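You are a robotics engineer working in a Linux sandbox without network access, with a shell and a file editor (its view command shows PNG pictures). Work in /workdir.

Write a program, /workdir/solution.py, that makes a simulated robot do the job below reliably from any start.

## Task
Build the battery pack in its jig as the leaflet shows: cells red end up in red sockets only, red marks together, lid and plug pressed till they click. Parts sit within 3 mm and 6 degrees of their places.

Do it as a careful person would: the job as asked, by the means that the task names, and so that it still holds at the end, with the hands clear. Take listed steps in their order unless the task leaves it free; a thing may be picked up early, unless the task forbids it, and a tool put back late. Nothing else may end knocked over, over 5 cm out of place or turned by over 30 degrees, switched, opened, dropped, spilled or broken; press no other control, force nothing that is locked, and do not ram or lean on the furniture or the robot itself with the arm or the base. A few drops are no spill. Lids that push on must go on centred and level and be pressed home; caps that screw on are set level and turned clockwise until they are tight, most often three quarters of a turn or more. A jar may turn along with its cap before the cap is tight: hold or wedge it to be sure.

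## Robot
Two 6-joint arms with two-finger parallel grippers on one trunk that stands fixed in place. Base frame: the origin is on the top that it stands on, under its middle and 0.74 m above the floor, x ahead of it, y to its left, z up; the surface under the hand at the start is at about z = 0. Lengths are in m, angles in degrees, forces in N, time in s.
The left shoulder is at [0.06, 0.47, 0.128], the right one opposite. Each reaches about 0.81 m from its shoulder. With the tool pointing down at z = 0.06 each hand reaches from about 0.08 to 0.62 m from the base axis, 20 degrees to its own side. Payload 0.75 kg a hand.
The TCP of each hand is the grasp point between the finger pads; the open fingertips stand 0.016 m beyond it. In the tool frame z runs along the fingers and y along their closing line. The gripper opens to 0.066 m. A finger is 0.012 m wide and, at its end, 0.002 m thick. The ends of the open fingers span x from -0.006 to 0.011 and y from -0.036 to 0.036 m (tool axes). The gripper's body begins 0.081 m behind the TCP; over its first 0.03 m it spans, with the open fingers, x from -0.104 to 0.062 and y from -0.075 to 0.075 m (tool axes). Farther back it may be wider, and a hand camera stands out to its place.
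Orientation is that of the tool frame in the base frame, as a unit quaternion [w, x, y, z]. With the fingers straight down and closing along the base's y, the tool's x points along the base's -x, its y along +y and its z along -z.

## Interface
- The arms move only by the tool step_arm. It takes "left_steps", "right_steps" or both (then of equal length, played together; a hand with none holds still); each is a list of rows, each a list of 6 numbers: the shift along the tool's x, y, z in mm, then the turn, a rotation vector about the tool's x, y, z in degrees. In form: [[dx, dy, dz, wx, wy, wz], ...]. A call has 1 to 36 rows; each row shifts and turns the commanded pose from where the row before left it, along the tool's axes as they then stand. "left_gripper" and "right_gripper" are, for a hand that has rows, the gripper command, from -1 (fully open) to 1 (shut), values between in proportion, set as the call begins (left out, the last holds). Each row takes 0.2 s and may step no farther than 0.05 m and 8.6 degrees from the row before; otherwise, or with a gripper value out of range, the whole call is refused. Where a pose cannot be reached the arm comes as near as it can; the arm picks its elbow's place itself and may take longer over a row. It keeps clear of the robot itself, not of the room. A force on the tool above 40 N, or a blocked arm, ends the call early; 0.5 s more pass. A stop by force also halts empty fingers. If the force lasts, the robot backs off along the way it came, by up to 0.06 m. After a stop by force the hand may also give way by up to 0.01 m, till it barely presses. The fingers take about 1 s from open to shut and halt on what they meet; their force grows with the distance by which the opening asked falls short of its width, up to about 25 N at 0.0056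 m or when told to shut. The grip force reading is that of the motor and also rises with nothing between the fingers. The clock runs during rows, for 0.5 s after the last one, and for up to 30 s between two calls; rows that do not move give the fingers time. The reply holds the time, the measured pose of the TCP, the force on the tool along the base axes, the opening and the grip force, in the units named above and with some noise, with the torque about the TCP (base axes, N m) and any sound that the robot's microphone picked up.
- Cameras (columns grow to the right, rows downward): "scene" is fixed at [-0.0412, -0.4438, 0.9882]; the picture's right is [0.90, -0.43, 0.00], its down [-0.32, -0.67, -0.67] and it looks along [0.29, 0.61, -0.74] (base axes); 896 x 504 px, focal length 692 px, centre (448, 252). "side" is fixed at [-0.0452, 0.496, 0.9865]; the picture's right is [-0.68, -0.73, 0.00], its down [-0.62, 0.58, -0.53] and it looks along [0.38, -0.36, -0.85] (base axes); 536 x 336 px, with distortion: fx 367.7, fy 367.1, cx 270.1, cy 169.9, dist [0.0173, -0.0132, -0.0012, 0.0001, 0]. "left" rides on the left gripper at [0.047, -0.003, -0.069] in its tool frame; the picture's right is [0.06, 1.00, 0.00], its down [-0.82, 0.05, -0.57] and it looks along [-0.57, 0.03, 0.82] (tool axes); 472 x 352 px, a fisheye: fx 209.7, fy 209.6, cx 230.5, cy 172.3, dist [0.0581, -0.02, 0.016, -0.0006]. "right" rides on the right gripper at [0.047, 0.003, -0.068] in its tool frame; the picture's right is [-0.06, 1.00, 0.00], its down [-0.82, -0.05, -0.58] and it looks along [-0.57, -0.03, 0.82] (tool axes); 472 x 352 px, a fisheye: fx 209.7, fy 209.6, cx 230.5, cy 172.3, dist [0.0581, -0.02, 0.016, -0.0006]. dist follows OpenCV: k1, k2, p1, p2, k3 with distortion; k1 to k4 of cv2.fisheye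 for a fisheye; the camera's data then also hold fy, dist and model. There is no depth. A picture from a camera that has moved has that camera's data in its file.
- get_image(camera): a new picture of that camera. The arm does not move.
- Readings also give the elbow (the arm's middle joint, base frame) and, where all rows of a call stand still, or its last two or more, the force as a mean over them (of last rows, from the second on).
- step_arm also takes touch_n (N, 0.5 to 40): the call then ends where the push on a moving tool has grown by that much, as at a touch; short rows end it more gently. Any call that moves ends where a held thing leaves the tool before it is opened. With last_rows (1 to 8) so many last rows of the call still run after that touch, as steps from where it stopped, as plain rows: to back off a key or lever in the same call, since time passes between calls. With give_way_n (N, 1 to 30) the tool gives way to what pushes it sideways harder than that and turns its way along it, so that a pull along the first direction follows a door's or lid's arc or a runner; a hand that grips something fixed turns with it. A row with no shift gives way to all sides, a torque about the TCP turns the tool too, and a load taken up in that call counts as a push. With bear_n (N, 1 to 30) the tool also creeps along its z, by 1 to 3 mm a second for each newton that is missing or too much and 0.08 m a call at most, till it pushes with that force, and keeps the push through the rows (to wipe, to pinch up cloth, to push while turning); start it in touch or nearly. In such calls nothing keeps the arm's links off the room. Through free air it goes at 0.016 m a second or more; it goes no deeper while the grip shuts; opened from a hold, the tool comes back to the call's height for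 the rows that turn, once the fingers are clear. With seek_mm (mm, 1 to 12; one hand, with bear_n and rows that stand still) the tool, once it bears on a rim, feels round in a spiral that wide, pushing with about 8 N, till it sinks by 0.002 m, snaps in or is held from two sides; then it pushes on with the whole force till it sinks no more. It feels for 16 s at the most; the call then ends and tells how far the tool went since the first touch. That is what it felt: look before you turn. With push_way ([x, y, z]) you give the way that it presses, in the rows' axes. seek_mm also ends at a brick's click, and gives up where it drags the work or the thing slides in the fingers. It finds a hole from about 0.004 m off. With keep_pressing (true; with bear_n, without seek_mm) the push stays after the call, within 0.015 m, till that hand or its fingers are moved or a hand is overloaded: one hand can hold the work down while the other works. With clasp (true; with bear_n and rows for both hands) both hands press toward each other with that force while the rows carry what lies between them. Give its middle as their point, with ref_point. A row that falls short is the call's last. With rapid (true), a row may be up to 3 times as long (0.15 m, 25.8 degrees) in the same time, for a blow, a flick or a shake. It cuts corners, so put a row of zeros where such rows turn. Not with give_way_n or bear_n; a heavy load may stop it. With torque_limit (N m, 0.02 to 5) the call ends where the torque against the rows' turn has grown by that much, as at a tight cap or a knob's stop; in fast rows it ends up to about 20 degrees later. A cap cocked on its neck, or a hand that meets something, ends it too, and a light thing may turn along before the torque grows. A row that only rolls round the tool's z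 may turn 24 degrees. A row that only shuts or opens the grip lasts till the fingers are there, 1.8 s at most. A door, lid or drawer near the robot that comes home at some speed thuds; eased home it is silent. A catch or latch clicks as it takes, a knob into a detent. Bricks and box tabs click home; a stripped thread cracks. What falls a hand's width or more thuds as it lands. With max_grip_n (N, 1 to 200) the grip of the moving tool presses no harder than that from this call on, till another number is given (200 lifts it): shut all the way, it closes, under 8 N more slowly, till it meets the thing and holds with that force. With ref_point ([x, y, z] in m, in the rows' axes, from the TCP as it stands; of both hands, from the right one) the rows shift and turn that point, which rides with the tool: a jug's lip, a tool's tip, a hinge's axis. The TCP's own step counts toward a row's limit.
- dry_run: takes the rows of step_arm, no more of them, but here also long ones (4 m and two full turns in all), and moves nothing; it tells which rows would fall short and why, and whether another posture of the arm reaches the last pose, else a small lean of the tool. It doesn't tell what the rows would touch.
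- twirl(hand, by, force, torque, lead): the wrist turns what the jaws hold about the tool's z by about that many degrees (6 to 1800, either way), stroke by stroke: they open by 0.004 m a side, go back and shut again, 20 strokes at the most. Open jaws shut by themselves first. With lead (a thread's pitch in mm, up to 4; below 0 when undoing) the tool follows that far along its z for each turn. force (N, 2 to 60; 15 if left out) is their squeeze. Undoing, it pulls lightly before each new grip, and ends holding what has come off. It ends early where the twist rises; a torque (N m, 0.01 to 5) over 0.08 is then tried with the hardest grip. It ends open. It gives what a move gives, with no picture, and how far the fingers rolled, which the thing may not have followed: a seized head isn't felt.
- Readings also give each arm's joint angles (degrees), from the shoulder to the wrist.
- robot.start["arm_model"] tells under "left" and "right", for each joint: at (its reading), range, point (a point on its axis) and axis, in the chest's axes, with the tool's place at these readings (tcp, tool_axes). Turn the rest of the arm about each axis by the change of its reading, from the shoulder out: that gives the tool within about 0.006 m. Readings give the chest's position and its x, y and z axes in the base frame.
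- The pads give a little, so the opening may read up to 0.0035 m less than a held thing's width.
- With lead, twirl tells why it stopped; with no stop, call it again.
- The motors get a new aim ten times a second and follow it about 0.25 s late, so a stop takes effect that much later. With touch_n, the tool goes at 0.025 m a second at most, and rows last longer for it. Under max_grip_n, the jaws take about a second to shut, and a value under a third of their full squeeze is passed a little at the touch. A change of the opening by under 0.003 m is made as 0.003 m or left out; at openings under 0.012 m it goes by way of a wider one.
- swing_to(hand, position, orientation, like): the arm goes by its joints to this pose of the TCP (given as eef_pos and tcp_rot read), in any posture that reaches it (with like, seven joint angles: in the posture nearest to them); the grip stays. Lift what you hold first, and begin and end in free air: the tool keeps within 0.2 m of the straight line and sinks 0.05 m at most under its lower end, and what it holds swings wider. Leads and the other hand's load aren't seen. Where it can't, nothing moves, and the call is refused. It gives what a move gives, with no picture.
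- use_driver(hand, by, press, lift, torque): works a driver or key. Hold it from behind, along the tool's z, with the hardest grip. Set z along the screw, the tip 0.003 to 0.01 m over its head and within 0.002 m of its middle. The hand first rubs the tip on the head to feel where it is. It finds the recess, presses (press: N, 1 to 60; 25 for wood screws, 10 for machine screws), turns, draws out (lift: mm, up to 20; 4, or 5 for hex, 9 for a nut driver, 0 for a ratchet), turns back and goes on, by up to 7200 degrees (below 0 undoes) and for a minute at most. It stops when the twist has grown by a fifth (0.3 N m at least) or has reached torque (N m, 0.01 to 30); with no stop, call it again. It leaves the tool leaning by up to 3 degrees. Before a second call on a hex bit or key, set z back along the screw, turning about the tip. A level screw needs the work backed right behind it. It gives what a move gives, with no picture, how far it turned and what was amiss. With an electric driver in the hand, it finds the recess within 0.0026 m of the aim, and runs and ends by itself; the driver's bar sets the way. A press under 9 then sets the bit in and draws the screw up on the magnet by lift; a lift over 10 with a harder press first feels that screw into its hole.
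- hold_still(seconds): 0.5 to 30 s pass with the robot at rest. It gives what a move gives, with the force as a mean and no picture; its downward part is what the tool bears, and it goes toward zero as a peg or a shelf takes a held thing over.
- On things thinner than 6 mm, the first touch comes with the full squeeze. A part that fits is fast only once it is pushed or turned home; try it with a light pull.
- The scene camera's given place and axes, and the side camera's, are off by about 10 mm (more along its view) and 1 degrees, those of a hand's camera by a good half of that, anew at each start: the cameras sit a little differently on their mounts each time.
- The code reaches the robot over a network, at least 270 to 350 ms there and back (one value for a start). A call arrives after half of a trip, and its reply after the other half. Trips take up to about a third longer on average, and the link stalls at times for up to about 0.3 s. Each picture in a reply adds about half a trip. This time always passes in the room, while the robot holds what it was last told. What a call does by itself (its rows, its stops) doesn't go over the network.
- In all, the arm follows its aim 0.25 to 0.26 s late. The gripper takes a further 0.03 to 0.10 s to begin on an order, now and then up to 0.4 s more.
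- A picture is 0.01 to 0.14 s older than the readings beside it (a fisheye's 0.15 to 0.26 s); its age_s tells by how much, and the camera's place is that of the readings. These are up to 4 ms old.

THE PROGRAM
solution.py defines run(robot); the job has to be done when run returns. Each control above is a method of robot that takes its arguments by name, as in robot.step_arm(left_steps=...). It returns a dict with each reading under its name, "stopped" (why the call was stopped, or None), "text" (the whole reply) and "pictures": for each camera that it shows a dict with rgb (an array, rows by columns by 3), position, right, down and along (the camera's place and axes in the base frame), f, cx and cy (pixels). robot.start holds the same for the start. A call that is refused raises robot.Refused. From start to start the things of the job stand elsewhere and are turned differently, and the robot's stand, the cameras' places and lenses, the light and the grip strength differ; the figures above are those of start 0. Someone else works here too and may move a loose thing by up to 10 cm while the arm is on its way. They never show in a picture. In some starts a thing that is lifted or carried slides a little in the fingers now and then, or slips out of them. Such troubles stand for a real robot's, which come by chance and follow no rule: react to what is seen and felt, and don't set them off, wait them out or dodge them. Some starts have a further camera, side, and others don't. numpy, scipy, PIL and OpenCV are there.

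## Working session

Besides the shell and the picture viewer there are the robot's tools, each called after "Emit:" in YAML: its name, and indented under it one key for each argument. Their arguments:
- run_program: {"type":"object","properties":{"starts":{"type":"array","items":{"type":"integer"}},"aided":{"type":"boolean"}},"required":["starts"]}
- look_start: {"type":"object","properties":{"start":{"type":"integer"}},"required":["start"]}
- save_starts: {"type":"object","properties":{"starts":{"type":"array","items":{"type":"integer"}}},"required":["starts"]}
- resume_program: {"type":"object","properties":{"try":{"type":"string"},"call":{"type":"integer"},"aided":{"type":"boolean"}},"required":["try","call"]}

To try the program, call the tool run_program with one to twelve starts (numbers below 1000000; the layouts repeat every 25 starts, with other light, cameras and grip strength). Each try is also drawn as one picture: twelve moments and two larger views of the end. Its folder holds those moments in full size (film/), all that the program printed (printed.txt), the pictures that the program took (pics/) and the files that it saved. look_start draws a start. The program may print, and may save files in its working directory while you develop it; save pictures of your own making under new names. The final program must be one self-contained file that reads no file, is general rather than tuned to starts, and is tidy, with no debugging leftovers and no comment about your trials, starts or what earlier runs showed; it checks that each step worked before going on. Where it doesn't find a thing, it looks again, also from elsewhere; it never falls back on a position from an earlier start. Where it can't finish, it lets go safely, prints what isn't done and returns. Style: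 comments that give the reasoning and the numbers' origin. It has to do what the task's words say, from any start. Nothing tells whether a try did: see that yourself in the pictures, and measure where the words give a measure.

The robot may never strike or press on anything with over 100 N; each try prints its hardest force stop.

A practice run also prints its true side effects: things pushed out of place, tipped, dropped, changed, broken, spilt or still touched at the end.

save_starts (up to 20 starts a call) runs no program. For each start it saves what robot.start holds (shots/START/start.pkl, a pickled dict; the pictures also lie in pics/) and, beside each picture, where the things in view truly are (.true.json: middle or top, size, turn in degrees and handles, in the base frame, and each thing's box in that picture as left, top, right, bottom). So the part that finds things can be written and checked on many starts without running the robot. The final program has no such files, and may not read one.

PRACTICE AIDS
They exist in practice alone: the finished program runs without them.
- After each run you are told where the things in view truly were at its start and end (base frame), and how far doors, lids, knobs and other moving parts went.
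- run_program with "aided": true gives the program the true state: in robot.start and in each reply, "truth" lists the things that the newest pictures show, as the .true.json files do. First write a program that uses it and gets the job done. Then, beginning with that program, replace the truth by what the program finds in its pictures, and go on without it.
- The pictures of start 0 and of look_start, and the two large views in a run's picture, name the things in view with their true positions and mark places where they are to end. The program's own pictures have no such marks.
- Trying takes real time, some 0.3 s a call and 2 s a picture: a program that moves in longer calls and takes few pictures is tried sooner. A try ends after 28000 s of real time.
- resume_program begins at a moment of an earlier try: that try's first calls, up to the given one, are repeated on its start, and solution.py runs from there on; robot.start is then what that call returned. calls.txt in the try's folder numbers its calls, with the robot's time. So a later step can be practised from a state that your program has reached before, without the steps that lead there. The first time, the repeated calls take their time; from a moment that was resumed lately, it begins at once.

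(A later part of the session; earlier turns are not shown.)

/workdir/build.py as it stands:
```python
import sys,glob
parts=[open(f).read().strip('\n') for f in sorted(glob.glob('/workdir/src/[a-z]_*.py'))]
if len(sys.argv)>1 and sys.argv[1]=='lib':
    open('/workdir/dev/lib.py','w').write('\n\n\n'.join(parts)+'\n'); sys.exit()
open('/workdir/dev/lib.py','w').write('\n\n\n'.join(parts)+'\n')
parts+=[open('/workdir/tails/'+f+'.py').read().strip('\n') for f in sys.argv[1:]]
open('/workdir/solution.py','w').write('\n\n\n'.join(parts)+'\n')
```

```bash
cd /workdir && cat src/d_parts.py src/e_find.py src/f_plan.py
```

```text
# ---------------------------------------------------------------- the parts

# All sizes are in mm, fitted to close pictures. A part's +x is the end with the red mark. Lower
# edges look about 2 mm higher than they are, and the models follow the look.
SOCKETS = [(25 * i, 12.3 * j, (i != 0) == (j == -1)) for i in (0, -1, 1) for j in (-1, 1)]  # x, y, red
STAND_HOLES = [(24 * j, 52 * i) for i in (-1, 0, 1) for j in (-1, 1)]
LID_SOCKET_X = -11.9

JIG = Shape([box(0, 0, 0, 8, 84.5, 54.5, "cream"), rod(72, 0, 8, 8.2, 6.5, "red"),
             *walls(0, 59.7, 35.3, 5, 8, 16.5, "cream")])
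BASE = Shape([box(0, 0, 1.9, 8.6, 53.8, 29.3, "dark"), box(0, 0, 8.6, 30.8, 50.35, 25.83, "dark"),
              *[rod(x, y, 30.8, 30.9, 12.9, "red") for x, y, red in SOCKETS if red],
              *[rod(x, y, 30.8, 31, *((9.6, "maroon") if red else (10.7, "black"))) for x, y, red in SOCKETS],
              rod(43.55, 0, 30.8, 78.9, 4.3, "red"), rod(43.55, 0, 78.9, 85.8, 2.75, "red"),
              rod(-43.55, 0, 30.8, 78.9, 4.3, "dark"), rod(-43.55, 0, 78.9, 85.8, 2.75, "dark")])
CASING = Shape(walls(0, 54.07, 29.6, 3.4, 1.8, 70.3, "yellow"))
LID = Shape([box(0, 0, 1.2, 12.8, 54, 29.4, "grey"), box(31.2, 0, 12.8, 13, 5.4, 27.6, "red"),
             rod(43.55, 0, 12.8, 13, 2.9, "black"), rod(-43.55, 0, 12.8, 13, 2.9, "black"),
             *walls(LID_SOCKET_X, 11.36, 7.59, 3.2, 12.8, 20.1, "orange"),
             box(LID_SOCKET_X, 0, 12.8, 13, 8.15, 4.4, "dark")])
# A cell and the plug have their origin in their middle, and +z toward the red end.
CELL = Shape([rod(0, 0, -35, 23.5, 10.4, "cyan"), rod(0, 0, 23.5, 34.5, 10.5, "red"),
              rod(0, 0, 34.5, 34.7, 4.1, "steel"), rod(0, 0, -35.2, -35, 8.5, "steel")])
PLUG = Shape([box(0, 0, -15, -0.3, 7.95, 3.95, "orange"), box(0, 0, -0.3, 15, 10.95, 6.95, "red")], bevel=1.4)
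CELL_STAND = Shape([box(0, 0, 1, 22, 48.2, 78.2, "white"),
                    *[rod(x, y, 22, 22.2, 11.3, "grey") for x, y in STAND_HOLES]])
PLUG_STAND = Shape([box(0, 0, 0, 5.5, 24.9, 19.9, "white"), *walls(0, 11.7, 7.9, 2.6, 5.5, 14, "white"),
                    box(0, 0, 5.5, 5.7, 9.1, 5.3, "grey")])
# Things that are only to be kept clear of.
LEAFLET = Shape([box(10, 0, 0, 330, 10, 215, "white")])
ARM_FOOT = Shape([rod(0, 0, 0, 12, 102, "black"), rod(0, 0, 12, 85, 70, "black"), rod(0, 0, 85, 165, 55, "black")])
CAMERA_POLE = Shape([rod(0, 0, 0, 60, 55, "black"), rod(0, 0, 60, 500, 35, "black")])
# ---------------------------------------------------------------- finding things

GRID = 2 * MM


def patch(half_x, half_y, step, x=0):
    xs, ys = (np.linspace(-h, h, max(1, round(2 * h / step) + 1)) for h in (half_x, half_y))
    return np.array([(x + a, b) for a in xs for b in ys])


def frame(half_x, half_y, step):
    points = patch(half_x, half_y, step)
    return points[(np.abs(points) >= [half_x, half_y]).any(1)]


def ring(radius, count, x=0, y=0):
    a = np.arange(count) * 2 * np.pi / count
    return np.c_[x + radius * np.cos(a), y + radius * np.sin(a)]


class Chart:
    """The views' tints, laid on level planes and averaged: they agree only where a surface truly is."""

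    def __init__(self, views, table, low, high):
        self.views, self.planes = views, {}
        self.tints = [np.dstack([tints(view, table), np.ones_like(view.clear)]) * view.clear[..., None]
                      for view in views]
        self.places = np.stack(np.meshgrid(*(np.arange(a, b, GRID) for a, b in zip(low, high)), indexing="ij"), -1)

    def plane(self, height):
        """Each tint's share at every place so many mm up; a view counts the more the steeper it looks."""
        if height not in self.planes:
            points = np.dstack([self.places, np.full(self.places.shape[:2], height * MM)])
            total = np.zeros((*points.shape[:2], len(TINTS) + 1), np.float32)
            for view, shades in zip(self.views, self.tints):
                eye = view.camera[:3, 3]
                near = np.ix_(*(np.abs(axis - at) < 0.35 for axis, at in zip((points[:, 0, 0], points[0, :, 1]), eye)))
                if points[near].size:
                    steepness = np.maximum(eye[2] - height * MM, 0) / norm(eye - points[near])
                    total[near] += sample(shades, view.pixels(points[near])) * steepness[..., None] ** 6
            self.planes[height] = total[..., :-1] / (total[..., -1:] + 0.005)
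        return self.planes[height]

    def map(self, names, height):
        return np.minimum(sum(self.plane(height)[..., TINTS.index(name)] for name in names.split()), 1)

    def search(self, pattern, yaws, count, apart):
        """The best places for a pattern of (tint, height, weight, points), as (score, x, y, yaw)."""
        rows, columns = self.places.shape[:2]
        margin = int(max(norm(points).max() for *_, points in pattern) * MM / GRID) + 1
        padded = [np.pad(self.map(tint, height), margin) for tint, height, _, _ in pattern]
        best, turn, found = np.full((rows, columns), -9.0), np.zeros((rows, columns)), []
        for yaw in yaws:
            score = np.zeros((rows, columns), np.float32)
            for plane, (_, _, weight, points) in zip(padded, pattern):
                cells = np.round(points @ rot(Z * yaw)[:2, :2].T * MM / GRID).astype(int) + margin
                score += weight / len(points) * sum(plane[i:i + rows, j:j + columns] for i, j in cells)
            turn[score > best] = yaw
            best = np.maximum(best, score)
        for _ in range(count):
            at = np.unravel_index(best.argmax(), best.shape)
            found.append((float(best[at]), *self.places[at], turn[at]))
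            best[norm(self.places - self.places[at]) < apart] = -9
        return found


def turns(step, span=360):
    return np.arange(0, span, step) * DEG


def discs(places, radius, count):
    return np.vstack([ring(radius, count, x, y) for x, y in places])


class Kind:
    """A thing in one way of resting: its model, its pose over its spot on the table, and its look.

    The pattern lists (tints, height in mm, weight, points in mm); a perfect match scores 1.
    """

    def __init__(self, name, shape, pattern, yaws, rest=np.eye(4), doubt=spread(4, 2, 1, 8), least=0.4):
        self.name, self.shape, self.pattern, self.yaws = name, shape, pattern, yaws
        self.rest, self.least = rest, least
        axes = np.abs(rest[:3, :3].T)
        self.doubt = np.r_[axes @ doubt[:3], axes @ doubt[3:]]


ON_ITS_SIDE = rot(Y * np.pi / 2) @ rot(Z * np.pi / 2)
RED_SOCKETS = [(x, y) for x, y, red in SOCKETS if red]
BLACK_SOCKETS = [(x, y) for x, y, red in SOCKETS if not red]
THE_JIG = Kind("jig", JIG, [("pale", 8, 0.8, frame(78, 48, 20)), ("pale", 8, -0.6, frame(93, 63, 25)),
                            ("red", 8, 0.2, ring(3, 4, 72))], turns(10))
KINDS = [
    Kind("cell stand", CELL_STAND, [("pale", 22, 1, frame(42, 72, 20)), ("pale", 22, -0.6, frame(56, 86, 20)),
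                                    ("pale", 22, -0.3, discs(STAND_HOLES, 4, 3))], turns(6, 180), least=0.3),
    Kind("plug stand", PLUG_STAND, [("pale", 6, 1, frame(20, 15, 10)), ("pale", 6, -1, frame(33, 28, 12))],
         turns(10, 180)),
    Kind("base", BASE, [("dark pale", 31, 0.4, frame(46, 22, 14)), ("red", 31, 0.4, discs(RED_SOCKETS, 11, 6)),
                        ("red", 31, -0.3, discs(BLACK_SOCKETS, 7, 3)), ("red", 66, 0.2, ring(0, 1, 43.5)),
                        ("mat", 31, -0.4, patch(44, 20, 20))], turns(8)),
    Kind("casing", CASING, [("yellow", 62, 0.3, frame(52, 28, 13)), ("yellow", 35, 0.4, frame(52, 28, 13)),
                            ("yellow", 8, 0.3, frame(52, 28, 13)), ("yellow", 70, -0.4, frame(62, 38, 15))],
         turns(6, 180)),
    Kind("lid", LID, [("dark pale", 13, 0.4, frame(48, 24, 16)), ("red", 13, 0.3, patch(0, 22, 11, 31)),
                      ("yellow", 20, 0.3, frame(10, 6, 6) + [LID_SOCKET_X, 0]),
                      ("dark red", 13, -0.3, frame(61, 36, 20))], turns(8)),
    Kind("cell", CELL, [("red", 70, 0.6, ring(7.5, 8)), ("cyan red", 36, 0.4, ring(5, 4)),
                        ("red", 70, -0.5, ring(17, 10))], turns(360), pose(p=Z * 0.036), spread(4, 3, 1, 1)),
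    Kind("cell", CELL, [("cyan", 36, 0.6, ring(6, 6)), ("pale dark", 74, 0.4, ring(4, 6)),
                        ("cyan", 74, -0.4, ring(17, 10)), ("red", 70, -1, ring(7.5, 8))],
         turns(360), pose(rot(X * np.pi), Z * 0.039), spread(4, 3, 1, 1), least=0.3),
    Kind("cell", CELL, [("cyan", 12, 0.6, patch(24, 5, 8, -6)), ("red", 12, 0.4, patch(2, 5, 4, 29)),
                        ("cyan red", 12, -0.6, frame(43, 18, 12))],
         turns(10), pose(ON_ITS_SIDE, Z * 0.0105), spread(4, 5, 6, 8)),
    # The plug lies on its broad or its narrow side, or leans on something between the two.
    *[Kind("plug", PLUG, [("red", top, 0.5, patch(4, half, 4, 7)), ("yellow", top - 2, 0.5, patch(4, half - 3, 4, -7)),
                          ("red yellow", top - 1, -0.5, frame(22, half + 11, 9))],
           turns(15), pose(ON_ITS_SIDE @ rot(Z * roll * DEG), Z * (top - 8) * MM), spread(4, 5, 12, 12))
      for roll, top, half in ((0, 16, 7), (90, 20, 5), (45, 20, 7), (-45, 20, 7))],
]
WANTED = {"cell stand": 1, "plug stand": 1, "base": 1, "casing": 1, "lid": 1, "cell": 6, "plug": 1}
BENCH = (0.0, -0.2), (0.7, 0.56)
# The leaflet's board is 420 mm wide and leans back by 36 degrees from its foot.
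LEAFLET_PATTERN = [("pale", 8, 0.5, patch(0, 205, 10, 6)), ("mat", 8, -0.5, patch(0, 205, 10, 6)),
                   ("mat", 0, 0.5, patch(0, 205, 10, -6))]
LEAFLET_LEAN = pose(rot(Y * 36 * DEG))


class Thing:
    def __init__(self, name, shape, T):
        self.name, self.shape, self.T = name, shape, T

    @property
    def middle(self):
        return apply(self.T, self.shape.middle)


def neighbours(things, T, but=None, within=0.15):
    return [(t.shape, t.T) for t in things if t is not but and norm(t.middle - T[:3, 3]) < within]


def best_views(views, point, count):
    """The views that show the point, nearest first."""
    showing = [view for view in views if sample(view.clear, view.pixels(point[None]))[0] > 0.5]
    return sorted(showing, key=lambda view: norm(view.camera[:3, 3] - point))[:count]


def detect(chart, name, count, known):
    """Up to count things of that name: places with the right colours where the edges fit, too."""
    found = []
    for kind in [k for k in KINDS if k.name == name]:
        for score, x, y, yaw in chart.search(kind.pattern, kind.yaws, WANTED[name] + 2, 0.02):
            if score > kind.least:
                T = flat(x, y, 0, yaw) @ kind.rest
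                views = best_views(chart.views, apply(T, kind.shape.middle), 4)
                fit = track(kind.shape, T, views, kind.doubt, neighbours(known, T))
                if fit.quality > 0.45:
                    found.append((score + fit.quality, Thing(name, kind.shape, fit.T)))
    chosen = []
    for _, thing in sorted(found, key=lambda f: -f[0]):
        if len(chosen) < count and all(overlap(thing, other) < 0.25 for other in known + chosen):
            chosen.append(thing)
    return chosen


def overlap(thing, other):
    """The share of a thing's edges that lie in or on another thing."""
    return np.mean(other.shape.distance(apply(inv(other.T) @ thing.T, thing.shape.sparse)) < 1 * MM) \
        if thing.name != "cell" or other.name != "cell stand" else 0


# ---------------------------------------------------------------- calibration

def fit_fingers(views):
    """Where the open fingers lie before the camera. Their edges stay put in a mean of many pictures."""
    view, image = views[0], np.mean([v.contrast for v in views], axis=0)
    lines = [(segment(*(np.array(ends) * MM + Y * view.opening / 2) * [1, side, 1], count), side)
             for side in (-1, 1) for *ends, count in FINGER_EDGES]
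    points = np.vstack([line[0] for line, _ in lines])
    tangents = np.vstack([line[1] * -side for line, side in lines])
    brighter = np.tile([60.0, 0, 0], (len(points), 1))

    def edges(T):
        pixels = view.project(apply(T, points))
        along = view.project(apply(T, points + tangents * MM)) - pixels
        return pixels, along[:, ::-1] * [1, -1] / norm(along)[:, None]

    def sharpness(T):
        pixels, normal = edges(T)
        return np.minimum(sample(image, pixels + 3 * normal) - sample(image, pixels - 3 * normal), 30)[:, 0].sum()

    def measure(T, reach):
        pixels, normal = edges(T)
        return edge_slopes(view, T, points, normal), *find_edges(image, pixels, normal, brighter, reach)

    # The camera may sit 10 mm beside its nominal place and 20 mm before or behind it.
    shifts = [(x, y, z) for x in range(-10, 11, 2) for y in range(-10, 11, 2) for z in range(-20, 21, 4)]
    T = max((shifted(inv(MOUNT), np.array(shift) * MM) for shift in shifts), key=sharpness)
    return refine(measure, T, spread(10, 10, 2, 3), (10, 6, 4, 3, 2, 2))


def calibrate(arm, sightings, fingers, jig):
    """Solve for joint offsets, flex and camera mount so that all sightings show one and the same jig.

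    The waist's offset only turns the whole scene and is left at zero. Returns the jig's pose
    and how far off each sighting remains.
    """
    scale = np.r_[0.05, 0.05, 0.3, [0.015] * 3, [0.03] * 3, 0.03, 0.03, 0.07, 0.05, 0.05, 0.01, 0.01, 0.05, 0.05, 0.02]
    floor = np.diag(spread(0.2, 0.2, 0.06, 0.06) ** 2)

    def whiten(fit):
        return np.linalg.cholesky(np.linalg.inv(np.linalg.inv(fit.information + np.eye(6)) + floor)).T

    def errors(z):
        x = z * scale
        arm.mount, arm.offset, arm.flex = MOUNT @ exp6(x[3:9]), np.r_[0, x[9:14]], np.r_[0, x[14:18], 0]
        place = jig @ flat(x[0], x[1], 0, x[2])
        return place, [log6(inv(pose(fit.T[:3, :3], fit.T[:3, 3] * (1 + x[18]))) @ inv(arm.true(q) @ arm.mount) @ place)
                       for q, fit in sightings] + [log6(inv(fingers.T) @ inv(arm.mount))]

    weights = [whiten(fit) for _, fit in sightings] + [whiten(fingers)]
    best = least_squares(lambda z: np.r_[np.concatenate([w @ e for w, e in zip(weights, errors(z)[1])]), z],
                         np.zeros(len(scale)), loss="soft_l1", f_scale=2, max_nfev=30)
    place, left = errors(best.x)
    return place, np.array([norm(w @ e) for w, e in zip(weights, left)]), best.x * scale
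# ---------------------------------------------------------------- choosing a grasp

# A finger as a stack of boxes in mm, from its outline in the hand camera: z from and to, x from
# and to, y from and to (outward from the pad).
FINGER = [(13, 15.6, -1.8, 8.8, 0, 3), (9, 13, -3.5, 10, 0, 4.5), (2, 9, -6.5, 12, 0.5, 7.5),
          (-6, 2, -9, 13.5, 1.5, 11), (-15, -6, -12, 15, 2, 15), (-35, -15, -20, 22, 3, 28),
          (-81, -35, -30, 32, 5, 42)]
# The gripper's body as the robot's description gives it, the camera and the wrist.
HAND_BODY = [box(-21, 0, -140, -81, 83, 75, "black"), box(47, 0, -90, -62, 15, 22, "black"),
             box(0, 0, -230, -140, 35, 35, "black")]
# The pads lean a little and meet a thing near their ends.
PINCH = np.array([3.5, 0, 12]) * MM
# Nothing loose is taller than the base with its posts (86 mm); the hand and its load travel above this.
TRAVEL = 0.105


@functools.cache
def hand_shape(opening):
    return Shape(HAND_BODY + [box((x0 + x1) / 2, side * (opening + y0 + y1) / 2, z0, z1,
                                  (x1 - x0) / 2, (y1 - y0) / 2, "black")
                              for side in (1, -1) for z0, z1, x0, x1, y0, y1 in FINGER])


def gap(a, A, b, B, enough=0.015):
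    """The least distance between two shapes, measured from the edges of each to the other."""
    least = enough
    if norm(apply(A, a.middle) - apply(B, b.middle)) < a.radius + b.radius + enough:
        for shape, points in ((a, apply(inv(A) @ B, b.sparse)), (b, apply(inv(B) @ A, a.sparse))):
            points = points[(np.abs(points - shape.middle) < shape.reach + enough).all(1)]
            if len(points):
                least = min(least, shape.distance(points).min())
    return least


def lowest(shape, T):
    return (shape.sparse @ T[2, :3]).min() + T[2, 3]


def highest(shape, T):
    return (shape.sparse @ T[2, :3]).max() + T[2, 3]


def reachable(T):
    """Not stretched straight (0.606 m), off the joints' stops, and with the wrist clearly bent."""
    q = ik(T)
    return norm(wrist_of(T)) < 0.594 and q[4] > 17 * DEG and \
        bool(np.all((q > JOINT_MIN + 9 * DEG) & (q < JOINT_MAX - 9 * DEG)))


class Grasp:
    """The tool's pose in a thing's frame, the thing's width there and the opening to come with (mm).

    A grasp that is not firm only serves to move the thing to a better spot.
    """

    def __init__(self, point, yaw, pitch, width, opening, cost, firm=True, frame=np.eye(4)):
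        R = hand(yaw * DEG, pitch * DEG)
        self.T = frame @ pose(R, np.array(point) * MM - R @ PINCH)
        self.width, self.opening, self.cost, self.firm = width, opening, cost, firm


UPSIDE_DOWN = pose(rot(X * np.pi))
PITCHES = (0, -10, 10, -20, 20, -30, 30, 40, 50)


def raised(x, y, z, pitch):
    """A leaning fingertip's corner reaches lower, so the pinch goes up by as much."""
    return x, y, z + 4 * abs(np.sin(pitch * DEG))


@functools.cache
def grasps_of(name, red_up=True):
    if name == "cell":
        # By the top 10 mm, so that the fingers stay above the cells that are already in. For need
        # it is taken by the other end or the middle, to be laid down and taken anew.
        right, wrong = (np.eye(4), UPSIDE_DOWN) if red_up else (UPSIDE_DOWN, np.eye(4))
        ways = [(right, 28, pitch, abs(pitch) / 10, True) for pitch in (0, -15, 15, -30, 30, -45, 45, -55, 55)] + \
               [(wrong, 28, pitch, 12, False) for pitch in (-45, 45)] + \
               [(right, z, pitch, 9, False) for z in (-25, 0, 25) for pitch in (-110, -90, -70, 70, 90, 110)]
        return [Grasp(raised(0, 0, z, pitch), yaw, pitch, 21, opening, cost + tight, firm, frame)
                for frame, z, pitch, cost, firm in ways for yaw in range(0, 360, 15) for opening, tight in ((40, 0), (30, 1))]
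    if name == "plug":
        # Across the head and aslant: the hand leans one way to take it lying, the other to plug it in.
        # For need it is taken end to end, however it is rolled, and laid flat.
        return [Grasp((0, 0, 7.5), yaw, pitch, width, round(width) + room,
                      cost + (abs(abs(pitch) - 45) / 15 if firm else 4), firm)
                for yaw, width in ((90, 21.9), (-90, 21.9), (0, 13.9), (180, 13.9))
                for pitch in (*range(-100, -25, 5), *range(30, 101, 5))
                for room, cost in ((18, 0), (8, 1)) for firm in [abs(pitch) <= 60]] + \
               [Grasp((0, 0, 1), yaw, pitch, 30, 42, 5 + abs(pitch) / 10, False, pose(ON_ITS_SIDE.T @ rot(X * roll)))
                for yaw in (90, -90) for pitch in (0, -20, 20) for roll in turns(90)]
    # Across the width near the middle, so that it hangs level; by a post, wall or socket for need.
    height, width = {"base": (20, 51.7), "casing": (54, 59.2), "lid": (6, 58.8)}[name]
    handles = {"base": [((x, 0, 55), yaw, 8.6) for x in (-43.55, 43.55) for yaw in range(0, 360, 30)],
               "casing": [((x, 0, 60), yaw, 3.2) for x in (-52.5, 52.5) for yaw in (90, -90)] +
                         [((0, y, 60), yaw, 3.2) for y in (-28, 28) for yaw in (0, 180)],
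               "lid": [((LID_SOCKET_X, 0, 18.5), yaw, 22.7 if yaw % 180 else 15.2) for yaw in (0, 90, 180, 270)]}
    return [Grasp(raised(x, 0, height, pitch), yaw, pitch, width, FULL_OPENING,
                  (abs(pitch) + abs(x)) / 10 + (0 if firm else 1), firm)
            for x in (0, -10, 10, -25, 25) for yaw in (0, 180) for pitch in PITCHES
            for firm in [abs(pitch) <= 20 and abs(x) <= 10]] + \
           [Grasp(raised(*point, pitch), yaw, pitch, width, round(width) + 16, 5 + abs(pitch) / 10, False)
            for point, yaw, width in handles[name] for pitch in PITCHES]


def strain(T, rise, opening, obstacles, grasped=None):
    """What speaks against coming straight down to this pose from rise above it; inf if it can't be.

    The finger boxes are a little generous, so a tight spot is dear rather than forbidden.
    """
    shape = hand_shape(opening)
    if lowest(shape, T) < 0.5 * MM or not (reachable(T) and reachable(shifted(T, Z * rise))):
        return np.inf
    if grasped and gap(shape, T, *grasped) < 1.5 * MM:
        return np.inf
    room = 0.015
    for up in np.array([0, 12, 25, 45, 70]) * MM:
        room = min([room] + [gap(shape, shifted(T, Z * up), *obstacle) for obstacle in obstacles])
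        if room < -0.5 * MM:
            return np.inf
    q = ik(T)
    return 0.016 / (room + MM) - 1 + abs(q[5]) / 2 + abs(q[3]) + 3 * ramp(norm(wrist_of(T)), 0.56, 0.594)


def best_grasp(thing, grasps, obstacles):
    """The cheapest grasp and its cost; None if there is none."""
    best, least = None, np.inf
    for grasp in sorted(grasps, key=lambda g: g.cost):
        if grasp.cost < least:
            cost = grasp.cost + strain(thing.T @ grasp.T, TRAVEL, grasp.opening, obstacles, (thing.shape, thing.T))
            if cost < least:
                best, least = grasp, cost
    return best, least


def resting_poses(thing):
    """Ways to set the thing down in the open part of the mat, the nearest and least changed first."""
    rests = {"cell": [np.eye(3), UPSIDE_DOWN[:3, :3], ON_ITS_SIDE],
             "plug": [ON_ITS_SIDE, ON_ITS_SIDE @ rot(Z * np.pi)]}.get(thing.name, [np.eye(3)])
    poses = [flat(x, y, 0, yaw) @ pose(R, -Z * lowest(thing.shape, pose(R)) * (thing.name in ("cell", "plug")))
             for x in np.arange(0.16, 0.49, 0.02) for y in np.arange(-0.02, 0.45, 0.02)
             if 0.24 < norm((x, y) - SHOULDER[:2]) < 0.53 for yaw in turns(30) for R in rests]
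    return sorted(poses, key=lambda T: norm((T - thing.T)[:2, 3]) + 0.03 * norm((T - thing.T)[:3, :3].ravel()))
```

```bash
cd /workdir && cat src/c_view.py; cat tails/dbg.py; cat dev/summ.py; ls runs | tail -5
```

```text
# ---------------------------------------------------------------- pictures of the hand camera

# Finger edges in mm in the tool frame, y counted outward from the pad; fitted to pictures.
FINGER_EDGES = [((14.86, 15.0, -15), (8.84, 1.74, 15), 24),
                ((5, 0.1, 18.03), (-5, 0.1, 9.24), 6), ((-1.54, 0.1, 14), (-19.18, 5.04, -35), 30)]
FINGER_OUTLINE = np.array([(-2, 0, 15.5), (8.5, 0, 15.5), (8.8, 1.8, 15.5), (14.9, 15, -15), (17, 24, -24),
                           (17, 45, -30), (17, 150, -35), (-60, 150, -75), (-60, 6, -62), (-19.2, 5, -35),
                           (-2, 0, 15.5)]) * MM
# Brightness, red against green, yellow against blue: edges are sought in these three.
CONTRAST = np.array([[0.2, 0.2, 0.2], [0.8, -0.8, 0], [0.4, 0.4, -0.8]], np.float32)


def ramp(value, zero, one):
    return np.clip((value - zero) / (one - zero), 0, 1)


class View:
    """A picture with the joint readings it was taken at, so that it follows a later calibration."""

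    def __init__(self, data, arm):
        self.arm, self.q, self.opening = arm, arm.q.copy(), arm.opening
        self.rgb = data["rgb"].astype(np.float32)
        self.focal = np.array([data["f"], data["fy"]])
        self.centre = np.array([data["cx"], data["cy"]])
        self.lens = data["dist"]
        self.contrast = cv2.GaussianBlur(self.rgb @ CONTRAST.T, (0, 0), 0.7)
        self.update()

    def update(self):
        self.camera = self.arm.true(self.q) @ self.arm.mount
        clear = np.zeros(self.rgb.shape[:2], np.uint8)
        cv2.circle(clear, tuple(self.centre.round().astype(int).tolist()), 232, 1, -1)
        rim = np.vstack([np.linspace(a, b, 10) for a, b in zip(FINGER_OUTLINE, FINGER_OUTLINE[1:])])
        for side in (-1, 1):
            points = (rim + Y * self.opening / 2) * [1, side, 1]
            outline = self.project(apply(inv(self.arm.mount), points))
            cv2.fillPoly(clear, [outline.round().astype(np.int32)], 0)
        clear[310:] = 0
        self.clear = cv2.erode(clear, np.ones((7, 7)), borderValue=0).astype(np.float32)

    def distort(self, angle):
        k, a = self.lens, angle * angle
        return angle * (1 + a * (k[0] + a * (k[1] + a * (k[2] + a * k[3]))))

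    def project(self, points):
        off_axis = np.hypot(points[..., 0], points[..., 1]) + 1e-12
        radius = self.distort(np.minimum(np.arctan2(off_axis, points[..., 2]), 1.5))
        return points[..., :2] * (radius / off_axis)[..., None] * self.focal + self.centre

    def pixels(self, points):
        return self.project(apply(inv(self.camera), points))

    def rays(self, pixels):
        xy = (pixels - self.centre) / self.focal
        radius, table = norm(xy) + 1e-12, np.linspace(0, 1.5, 200)
        angle = np.interp(radius, self.distort(table), table)
        return np.concatenate([xy * (np.sin(angle) / radius)[..., None], np.cos(angle)[..., None]], -1)


def sample(image, pixels):
    grid = pixels.reshape(-1, pixels.shape[-2], 2).astype(np.float32)
    values = cv2.remap(image, grid, None, cv2.INTER_LINEAR, borderMode=cv2.BORDER_REPLICATE)
    return values.reshape(pixels.shape[:-1] + image.shape[2:])


def table_colour(views):
    """The blue mat fills most of the picture above the fingers; it serves as the white balance."""
    pixels = np.vstack([view.rgb[:110:3, 60:410:3].reshape(-1, 3) for view in views])
    return np.median(pixels[pixels[:, 2] > pixels[:, 0] + 15], axis=0)


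TINTS = ("red", "yellow", "cyan", "pale", "dark", "mat")


def tints(view, table):
    """How well each pixel fits each of the TINTS, from its ratios to the mat's colour."""
    r, g, b = np.log((cv2.GaussianBlur(view.rgb, (0, 0), 0.6) + 8) / (table + 8)).transpose(2, 0, 1)
    warm, yellow = r - g, g - b
    plain = ramp(warm, 0.5, 0.35) * ramp(yellow, 0.55, 0.4)
    return np.dstack([ramp(warm - yellow / 2, 0.22, 0.45),
                      ramp(yellow, 0.4, 0.62) * ramp(warm - yellow / 2, 0.3, 0.15),
                      ramp(warm, -0.08, -0.2),
                      plain * ramp(warm + yellow, 0.08, 0.18) * ramp(g, -0.35, -0.15),
                      plain * ramp(warm + yellow, 0.05, 0.18) * ramp(g, -0.05, -0.3),
                      ramp(np.abs(warm), 0.14, 0.08) * ramp(np.abs(yellow), 0.14, 0.08) * ramp(g, -1.2, -0.9)])


# ---------------------------------------------------------------- solid models and their edges

# Rough colours: only the direction of the change across an edge is used.
PAINT = dict(mat=(120, 152, 175), cream=(215, 213, 185), red=(235, 80, 70), dark=(70, 66, 62),
             black=(30, 26, 18), maroon=(140, 40, 20), yellow=(225, 190, 50), orange=(235, 170, 50),
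             cyan=(90, 190, 245), steel=(200, 200, 200), white=(210, 210, 210), grey=(105, 100, 95))


def box(x, y, bottom, top, half_x, half_y, paint):
    return False, (x, y, (bottom + top) / 2), (half_x, half_y, (top - bottom) / 2), paint


def rod(x, y, bottom, top, radius, paint):
    return True, (x, y, (bottom + top) / 2), (radius, radius, (top - bottom) / 2), paint


def walls(x, half_x, half_y, thick, bottom, top, paint):
    return [box(x + s * (half_x - thick / 2), 0, bottom, top, thick / 2, half_y, paint) for s in (1, -1)] + \
           [box(x, s * (half_y - thick / 2), bottom, top, half_x - thick, thick / 2, paint) for s in (1, -1)]


def segment(a, b, count):
    a, b = np.array(a, float), np.array(b, float)
    return np.linspace(a, b, count + 2)[1:-1], np.tile((b - a) / norm(b - a), (count, 1))


class Shape:
    """Upright boxes and rods (given in mm), with a point on every millimetre of their edges."""

    def __init__(self, solids, bevel=0):
        self.solids, self.bevel = solids, bevel * MM
        self.round = np.array([s[0] for s in solids])
        self.centre, self.half = (np.array([s[k] for s in solids], float) * MM for k in (1, 2))
        self.paint = np.array([PAINT[s[3]] for s in solids], float)
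        edges = [(index, *edge) for index in range(len(solids)) for edge in self.edges_of(index)]
        self.points, self.tangents = (np.vstack([e[k] for e in edges]) for k in (1, 2))
        self.owner, self.flank = (np.concatenate([np.full(len(e[1]), e[k]) for e in edges]) for k in (0, 3))
        skin = np.vstack([self.seen_from(way) for way in (X, Y)])
        self.sparse = skin[np.unique(np.round(skin / (4 * MM)), axis=0, return_index=True)[1]]
        self.middle, self.reach = (skin.max(0) + skin.min(0)) / 2, np.ptp(skin, axis=0) / 2
        self.radius = norm(skin - self.middle).max()

    def joined(self, part, T):
        """This shape with another one in it, which must stand square to it (or be round)."""
        return Shape(self.solids + [(round_, T[:3, :3] @ centre + T[:3, 3] / MM, half, paint)
                                    for round_, centre, half, paint in part.solids])

    def edges_of(self, index):
        centre, half = self.centre[index], self.half[index]
        count = np.maximum(2, 2 * half / MM).astype(int)
        corners = np.array([(1, -1), (1, 1), (-1, 1), (-1, -1), (1, -1)])
        printed = half[2] < 0.2 * MM
        for level in (1,) if printed else (1, -1):
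            if self.round[index]:
                a = np.linspace(0, 2 * np.pi, 3 * count[0], endpoint=False)
                yield (centre + half * np.c_[np.cos(a), np.sin(a), 0 * a + level],
                       np.c_[-np.sin(a), np.cos(a), 0 * a], 0)
            else:
                for k in range(4):
                    ends = [centre + half * [*corner, level] for corner in corners[k:k + 2]]
                    yield *segment(*ends, count[1 - k % 2]), 0
        if not printed:
            for corner, flank in zip(corners, (1, -1) if self.round[index] else (0, 0, 0, 0)):
                yield *segment(centre + half * [*corner, -1], centre + half * [*corner, 1], count[2]), flank

    def seen_from(self, eye):
        """The edge points, those on a rod's flanks moved to its outline as seen from the eye."""
        points, on = self.points.copy(), self.flank != 0
        centre, radius = self.centre[self.owner[on], :2], self.half[self.owner[on], 0]
        way = eye[:2] - centre
        a = np.arctan2(way[:, 1], way[:, 0]) + self.flank[on] * np.arccos(np.minimum(radius / norm(way), 0.999))
        points[on, :2] = centre + radius[:, None] * np.c_[np.cos(a), np.sin(a)]
        return points

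    def rounded(self, k, eye):
        """How far rounding the boxes' edges shifts these edge points, as seen from the eye."""
        out = np.sign(self.points[k] - self.centre[self.owner[k]]) * (self.tangents[k] == 0)
        across = np.cross(self.tangents[k], eye - self.points[k])
        across *= np.sign((across * out).sum(1, keepdims=True)) / norm(across)[:, None]
        outline = (across * out >= 0).all(1, keepdims=True)
        return self.bevel * (np.where(outline, across, out / np.sqrt(2)) - out)

    def distance(self, points):
        """From each point to the nearest solid; negative inside."""
        offset = np.abs(points[:, None] - self.centre)
        offset[:, self.round, 0] = norm(offset[:, self.round, :2])
        offset[:, self.round, 1] = 0
        offset -= self.half
        return (norm(np.maximum(offset, 0)) + np.minimum(offset.max(-1), 0)).min(1)

    def trace(self, eye, rays):
        """Distance, solid and face (2 is top or bottom) of each ray's first hit."""
        origin, rays = eye - self.centre, np.where(np.abs(rays) < 1e-9, 1e-9, rays)[:, None]
        a, b = (-self.half - origin) / rays, (self.half - origin) / rays
        near, far = np.minimum(a, b), np.maximum(a, b)
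        level, along = (rays[..., :2] ** 2).sum(-1), (rays[..., :2] * origin[:, :2]).sum(-1)
        square = along ** 2 - level * ((origin[:, :2] ** 2).sum(-1) - self.half[:, 0] ** 2)
        root = np.sqrt(np.maximum(square, 0))
        near[:, self.round, :2] = np.where(square > 0, (-along - root) / level, 9)[:, self.round, None]
        far[:, self.round, :2] = ((root - along) / level)[:, self.round, None]
        enter = near.max(-1)
        enter = np.where((enter < far.min(-1)) & (enter > 0), enter, np.inf)
        each, solid = np.arange(len(enter)), enter.argmin(1)
        return enter[each, solid], solid, near[each, solid].argmax(-1)


def render(scene, rays):
    """Depth and colour along the rays, and which solid of the scene's first shape each one meets."""
    depth, owner = np.full(len(rays), np.inf), np.full(len(rays), -1)
    colour = np.tile(np.array(PAINT["mat"], float), (len(rays), 1))
    for k, (shape, T) in enumerate(scene):
        distance, solid, face = shape.trace(inv(T)[:3, 3], rays @ T[:3, :3])
        hit = distance < depth
        depth[hit], owner[hit] = distance[hit], solid[hit] if k == 0 else -1
        colour[hit] = (shape.paint[solid] * np.where(face == 2, 1, 0.65)[:, None])[hit]
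    return depth, colour, owner


def visible_edges(view, shape, T, others, spacing=2.5):
    """The model's edge points that show in the view: point, pixel, normal and expected contrast."""
    T = inv(view.camera) @ T
    points = shape.seen_from(inv(T)[:3, 3])
    seen = apply(T, points)
    pixels = view.project(seen)
    tangent = view.project(apply(T, points + shape.tangents * MM)) - pixels
    length = norm(tangent) + 1e-9
    spaced = np.diff(np.floor(np.cumsum(length) / spacing), prepend=0) > 0
    k = np.flatnonzero(spaced & (sample(view.clear, pixels) > 0.9) & (seen[:, 2] > 0.005))
    normal = np.c_[-tangent[k, 1], tangent[k, 0]] / length[k, None]
    scene = [(shape, T)] + [(other, inv(view.camera) @ U) for other, U in others]
    beside = np.vstack([pixels[k] - 0.15 * normal, pixels[k] + 0.15 * normal])
    depth, colour, owner = (a.reshape(2, len(k), *a.shape[1:]) for a in render(scene, view.rays(beside)))
    distance, own = norm(seen[k]), owner == shape.owner[k]
    outline = (own[0] != own[1]) & (own | (depth > distance)).all(0)
    corner = own.any(0) & (depth.max(0) > distance - 0.6 * MM) & (depth.min(0) > distance - 3 * MM)
    contrast = (colour[1] - colour[0]) @ CONTRAST.T
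    contrast[norm(np.cross(*colour)) < 1, 1:] = 0  # between faces of one paint, gloss makes the hue unsure
    good = np.where(shape.flank[k] != 0, outline, corner) & (norm(contrast) > 12)
    points = points[k[good]] + shape.rounded(k[good], inv(T)[:3, 3])
    return points, view.project(apply(T, points)), normal[good], contrast[good]


def find_edges(image, pixels, normal, contrast, reach):
    """Offset along each normal to the best step of the expected kind, and a weight for it."""
    steps = np.arange(-reach - 1, reach + 1.01, 0.5)
    grid = pixels[:, None] + steps[:, None] * normal[:, None]
    aside = 0.8 * normal[:, None, ::-1] * [1, -1]
    profile = sample(image, grid + aside) + sample(image, grid - aside)
    slope, steps, size = (profile[:, 4:] - profile[:, :-4]) / 4, steps[2:-2], norm(contrast)[:, None]
    rise = np.einsum("nsc,nc->ns", slope, contrast / size)
    likeness = rise / (norm(slope * (contrast != 0)[:, None]) + 1e-6)
    score = np.minimum(rise, size / 4) * np.maximum(likeness, 0) * np.exp(-0.5 * (steps / reach) ** 2)
    score = score[:, 1:-1] * ((rise[:, 1:-1] >= rise[:, :-2]) & (rise[:, 1:-1] > rise[:, 2:]))
    each, best = np.arange(len(score)), score.argmax(1) + 1
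    a, b, c = (rise[each, best + k] for k in (-1, 0, 1))
    offset = steps[best] + 0.25 * np.clip((a - c) / np.minimum(a - 2 * b + c, -1e-6), -1, 1)
    return offset, ramp(b, 0, 15) * ((score.max(1) > 0) & (likeness[each, best] > 0.6) & (b > 2))


def edge_slopes(view, T, points, normal):
    """Pixels that each edge point moves along its normal for a small motion of its body."""
    seen = apply(T, points)
    here = view.project(seen)
    slope = np.stack([((view.project(seen + axis * 1e-6) - here) * normal).sum(1) * 1e6
                      for axis in np.eye(3)], 1) @ T[:3, :3]
    return np.c_[slope, np.cross(points, slope)]


class Fit:
    """A pose, the share of the model's edges that the pictures confirm, and its information matrix."""

    def __init__(self, T, quality=0.0, count=0, information=None):
        self.T, self.quality, self.count, self.information = T, quality, count, information


def refine(measure, T, doubt, reaches):
    """Robust Gauss-Newton on edge offsets, looking for the edges in an ever narrower band."""
    start, prior = T, np.diag(np.array(doubt, float) ** -2)
    for reach in reaches:
        slopes, offset, weight = measure(T, reach)
        if len(offset) < 12:
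            return Fit(start)
        step, moved = np.zeros(6), log6(inv(start) @ T)
        for round_ in range(5):
            scale = max(0.6, reach / (1 + round_) / 1.5)
            trust = weight / (1 + ((offset - slopes @ step) / scale) ** 2) ** 2 / max(1, scale) ** 2
            information = slopes.T @ (slopes * trust[:, None])
            step = np.linalg.solve(information + prior, slopes.T @ (trust * offset) - prior @ moved)
        T = T @ exp6(step)
    return Fit(T, np.mean((weight > 0) & (np.abs(offset - slopes @ step) < 1)), len(offset), information)


def track(shape, T, views, doubt, others=(), reaches=(8, 5, 3, 2, 2)):
    """Fit the shape's pose to the views; doubt is the first guess's spread in the shape's axes."""
    def measure(T, reach):
        found = [(np.zeros((0, 6)), np.zeros(0), np.zeros(0))]
        for view in views:
            points, pixels, normal, contrast = visible_edges(view, shape, T, others)
            if len(points):
                found.append((edge_slopes(view, inv(view.camera) @ T, points, normal),
                              *find_edges(view.contrast, pixels, normal, contrast, reach)))
        return (np.concatenate(column) for column in zip(*found))
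    return refine(measure, T, doubt, reaches)


def spread(shift_mm, lift_mm, tilt_deg, turn_deg):
    return np.r_[np.array([shift_mm, shift_mm, lift_mm]) * MM, np.array([tilt_deg, tilt_deg, turn_deg]) * DEG]
import pickle,time,traceback,builtins
np.set_printoptions(precision=1,suppress=True,linewidth=200)
U6=np.r_[[1e3]*3,[57.3]*3]
LOGF=open('log.txt','w'); PICS=[]; JOB=[]; TRUTH=[]
def say(*a): builtins.print(*a,file=LOGF); LOGF.flush()
def print(*a): say('PRINT',*a); builtins.print(*a)
def wrapm(cls,name,before=None,after=None):
    f=getattr(cls,name)
    def g(self,*a,**k):
        s=before(self,*a,**k) if before else None
        r=f(self,*a,**k)
        if after: after(self,r,s,*a,**k)
        return r
    setattr(cls,name,g)
def _fit(self,f,s,thing,views,*a):
    T=thing.T; say(f'   fit {thing.name}{"(held)" if thing is self.held else ""} pic{len(PICS)-1} q{f.quality:.2f} n{f.count}',np.r_[f.T[:3,3]-T[:3,3],log6(f.T@inv(T))[3:]]*U6,'at',f.T[:3,3]*1e3)
    nm=lambda t: t.name if t.name!='pack' else t.shape.solids
    for v in views:
        L=PICS[v.index]['fits']; old=[x for x in L if x[3]==thing.name]
        if not old or old[0][4]<f.quality:
            L[:]=[x for x in L if x[3]!=thing.name]+[(nm(thing),f.T,[(nm(t),t.T) for t in self.things if t is not thing and norm(t.middle-thing.middle)<.15],thing.name,f.quality)]
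wrapm(Job,'fit',after=_fit)
wrapm(Job,'look',after=lambda self,v,s:setattr(v,'index',len(PICS)-1))
class Spy:
    def __init__(self,robot): self.r=robot; self.truth=None
    def __getattr__(self,n): return getattr(self.r,n)
    def get_image(self,**k):
        r=self.r.get_image(**k); self.truth=r.get('truth'); return r
wrapm(Arm,'snap',after=lambda self,d,s:PICS.append(dict(pic=d,q=self.q.copy(),opening=self.opening,fits=[],t=self.reply['time'],truth=self.robot.truth)))
def offs():
    j=JOB[0]; self=j.arm
    if j.held and j.jig and getattr(j,'step',None) and j.step.name==j.held.name and norm((self.tool@j.in_hand-j.jig.T)[:2,3])<.05:
        T=self.tool@j.in_hand; S=j.host.T@j.step.seats[0]; foot={'cell':-.035*(2*j.step.red_up-1),'plug':-.015}.get(j.step.name,0)
        return np.r_[(apply(T,Z*foot)-apply(S,Z*foot))*1e3,np.cross(S[:3,2],T[:3,2])[:2]*57.3,((heading(T)-heading(S)+np.pi/2)%np.pi*57.3-90)*(j.step.name!='cell')]
    return ''
def _line(self,ok,s,T,step=.02,touching=False):
    import sys
    if sys._getframe(2).f_code.co_name in('feel_in','plug_in','move_to_height'): say('  line',s,'->',offs(),'F',self.reply['left_ft_force'])
wrapm(Arm,'line',before=lambda *a,**k:offs(),after=_line)
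def _call(self,ok,s,rows,**o):
    r=self.reply; j=JOB[0]
    odd=[l[:150] for l in r['text'].split('\n') if l and not l.startswith(('time','left_','right_','chest','left joints','stopped'))]
    if not ok or (o and 'left_gripper' not in o) or odd:
        e=offs()
        if 'left the tool' in (r['stopped'] or ''):
            import sys; f=sys._getframe(); st=[]
            while f: st.append(f.f_code.co_name); f=f.f_back
            say(' DROP',j.held and j.held.name,f"+{r['time']-GRIP[0]:.0f}s",[n for n in st if n in('pick','rise','travel','insert','feel_in','plug_in','set_down','lower')][:2],'at',j.held and apply(self.tool@j.in_hand,j.held.shape.middle)*1e3)
        say(f'  call t{r["time"]}',{k:v for k,v in o.items() if k!='push_way'},(r['stopped'] or '')[:110],odd or '','open',r['left_opening'],'F',r['left_ft_force'],e)
wrapm(Arm,'call',after=_call)
wrapm(Job,'__init__',before=lambda self,robot:JOB.append(self))
wrapm(Job,'mount',before=lambda self,st,again:(setattr(self,'step',st),again or say('STEP',st.label,'t',self.arm.reply['time'])))
wrapm(Job,'pick',before=lambda self,t,g:say(' PICK',t.name,t.middle*1e3,'firm' if g.firm else 'FETCH',g.width,g.opening,'tilt',round(np.arccos(-(t.T@g.T)[2,2])/DEG),'cost',round(g.cost+strain(t.T@g.T,TRAVEL,g.opening,self.obstacles(t)),1),'q',(ik(t.T@g.T)/DEG).round()))
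wrapm(Job,'set_down',before=lambda self,*a:self.held,after=lambda self,r,t,*a:say(' SETDOWN',t.name,t.middle*1e3))
wrapm(Job,'survey',after=lambda self,r,s,v:say(' SURVEY pic',len(PICS)-1,'; '.join(f"{t.name}{'' if t.name!='cell' else round(t.T[2,2])} {(t.middle*1e3).round().astype(int)}" for t in self.things+self.fixed[2:])))
wrapm(Job,'inspect',after=lambda self,r,s,st:say(' INSPECT',bool(r[2]<st.rim/2),round(r[2],1),r[1] and (r[1].T-self.host.T@st.seats[0])[:3,3]*1e3,'pic',len(PICS)-1))
wrapm(Job,'press',after=lambda self,*a:say(' PRESS',self.arm.clicked,self.arm.reply['time']))
NAMES={'pack base':'base','pack cell':'cell','pack casing':'casing','contact lid':'lid','safety plug':'plug','cell stand':'cell stand','plug stand':'plug stand'}
def _cmp(self,r,s,views):
    seen=[]; A=pose(p=SHOULDER)@flat(0,0,0,wrap(heading(self.jig.T)+np.pi/2))@pose(p=-SHOULDER)
    for v in views:
        for t in PICS[v.index].get('truth') or []:
            if t['name'] in NAMES and not any(u['name']==t['name'] and norm(np.subtract(u['centre'],t['centre']))<.004 for u in seen): seen.append(t)
    for t in seen:
        d=min([norm(u.middle-apply(A,np.array(t['centre']))) for u in self.things if u.name==NAMES[t['name']]]+[9])
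        inpack=self.pack and norm((self.jig.T[:3,3]-apply(A,np.array(t['centre'])))[:2])<.04 and (t['tilt']<3 or t['tilt']>177)
        odd=5<t['tilt']<80 or 100<t['tilt']<175 or (t['tilt']>80 and t['name'] not in('pack cell','safety plug')) or (t['name']=='pack cell' and 80<=t['tilt']<=100)
        if (d>.016 and not inpack) or (odd and t['name']!='safety plug'): say(' TRUTH','MISSED' if d>.016 else 'odd',t['name'],t['centre'],'tilt',t['tilt'],'yaw',t['yaw'],'pic',len(PICS)-1)
wrapm(Job,'survey',after=_cmp)
GRIP=[0]
wrapm(Arm,'grip',after=lambda self,r,s,o:GRIP.__setitem__(0,self.reply['time']) if o==0 else None)
wrapm(Job,'check_grip',before=lambda self,**k:self.gripped,after=lambda self,r,g,**k:self.gripped is g or say(' SLID',self.held.name,f"+{self.arm.reply['time']-GRIP[0]:.0f}s",np.r_[apply(self.gripped@inv(g),PINCH)-PINCH,log6(self.gripped@inv(g))[3:]]*U6,'pic',len(PICS)-1))
_run=run
def run(robot):
    t0=time.process_time()
    try: _run(Spy(robot))
    except Exception: say(traceback.format_exc()); builtins.print('CRASH')
    job=JOB[0]; a=job.arm; say('END t',a.reply['time'],'cpu',round(time.process_time()-t0))
    pickle.dump(dict(pics=PICS,cal=(a.mount,a.offset,a.flex),table=job.table,things=[(t.name,t.T) for t in job.things+job.fixed]),open('log.pkl','wb'))
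"""python dev/summ.py NNN : one compact line per try"""
import sys,glob,re
for d in sorted(glob.glob(f'/workdir/runs/{sys.argv[1]}*'),key=lambda d:int(d.split('start')[1])):
    try: L=open(d+'/log.txt').read().split('\n')
    except: print(d,'no log'); continue
    out=[]; n=0; sk=0; cur='pre'
    def flush():
        if notes or (cur!='pre' and (n!=1 or sk>(cur=='plug'))): out.append(f"{cur}:{n}{'s'*sk}"+(''.join(notes)))
    notes=[]
    for l in L:
        if l.startswith('STEP'): flush(); cur=l.split(' t ')[0][5:].replace('cell ','c'); n=0; sk=0; notes=[]
        elif l.startswith('  line'):
            m=re.findall(r'\[([^\]]*)\]',l)
            if len(m)==3:
                a,b=float(m[0].split()[2]),float(m[1].split()[2]); rim={'base':8.5,'lid':7.5,'plug':7.3}.get(cur,22)
                if a>rim and b<a-.5: n+=1
        elif 'seek_mm' in l: sk+=1
        elif 'FETCH' in l: notes.append('(F'+l.split()[1][:2]+')')
        elif l.startswith('PRINT') and 'built' not in l and 'left the tool' not in l: notes.append('<'+l[6:].split(': ',1)[1][:35]+'>')
        elif l.startswith(' DROP'): notes.append('[DROP '+' '.join(l.split(' at ')[0].split()[2:]).replace(chr(39),'')+']')
        elif l.startswith(' SLID'): notes.append('~'+l.split()[2])
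        elif l.startswith(' TRUTH'): notes.append('['+l[7:].split(' yaw')[0]+']')
        elif 'Traceback' in l: notes.append('CRASH')
        elif 'heard' in l and 'snap' not in l: notes.append('{'+l.split('heard: ')[1][:8].strip("']")+'}')
        elif 'INSPECT False' in l: notes.append('!')
        elif l.startswith(' PRESS'): notes.append('P' if 'True' in l else 'p')
    flush(); out=[re.sub(r'((?:[<\[!(][^<>]*?){1,4}>)\1+',r'\1xN',o) for o in out]; print(d.split('_')[1],'BUILT' if any('built' in l for l in L) else 'FAILED',' '.join(out),*[l[4:] for l in L if l.startswith('END')])
018_start15
018_start16
018_start7
018_start8
018_start9
```

```bash
cd /workdir && python build.py dbg && time python dev/t_job.py 2>&1 | tail -40
```

```text
0 3s n12 lid* c9 w23 t30; ->[360  40]
1 4s n13 lid* c9 w59 t50; ->[340  20]; plug* c7 w30 t0; ->[480 400]
2 3s n12 casing* c9 w3 t30; ->[480 160]
3 3s n12 plug* c4 w22 t0; ->[480 440]
4 4s n13 casing* c8 w59 t50; ->[480 160]; lid* c7 w23 t20; ->[340  20]; plug* c4 w22 t0; ->[440 440]
5 3s n12 casing* c5 w59 t30; ->[480 160]
6 4s n12 casing* c6 w59 t40; ->[360  40]
7 4s n12 plug c6 w22 t30; ->[440 320]
8 3s n11 casing* c7 w3 t20; ->[480 160]; plug* c5 w22 t0; ->[480 260]
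9 3s n13 lid* c8 w59 t40; ->[380  60]; plug* c6 w30 t0; ->[400 420]
10 3s n13 casing* c7 w3 t20; ->[380  60]
11 3s n13 plug* c5 w22 t10; ->[420 300]
12 2s n12 
13 2s n12 casing c4 w59 t20
14 5s n13 base* c6 w52 t40; ->[160 160]
15 4s n13 casing* c6 w59 t40; ->[480 160]; plug* c4 w22 t5; ->[460 320]
16 3s n12 casing* c7 w3 t20; ->[480 160]
17 3s n12 plug* c4 w22 t10; ->[480 280]
18 3s n12 
19 3s n12 base* c5 w9 t0; ->[160   0]; plug* c4 w22 t0; ->[480 440]
20 3s n13 
21 3s n12 plug* c4 w22 t0; ->[480 440]
22 3s n12 casing* c7 w3 t20; ->[380  60]; plug* c4 w22 t0; ->[440 440]
23 3s n12 
24 3s n12 casing* c7 w3 t20; ->[380  60]
real	1m18.290s
user	1m18.228s
sys	0m0.208s
```

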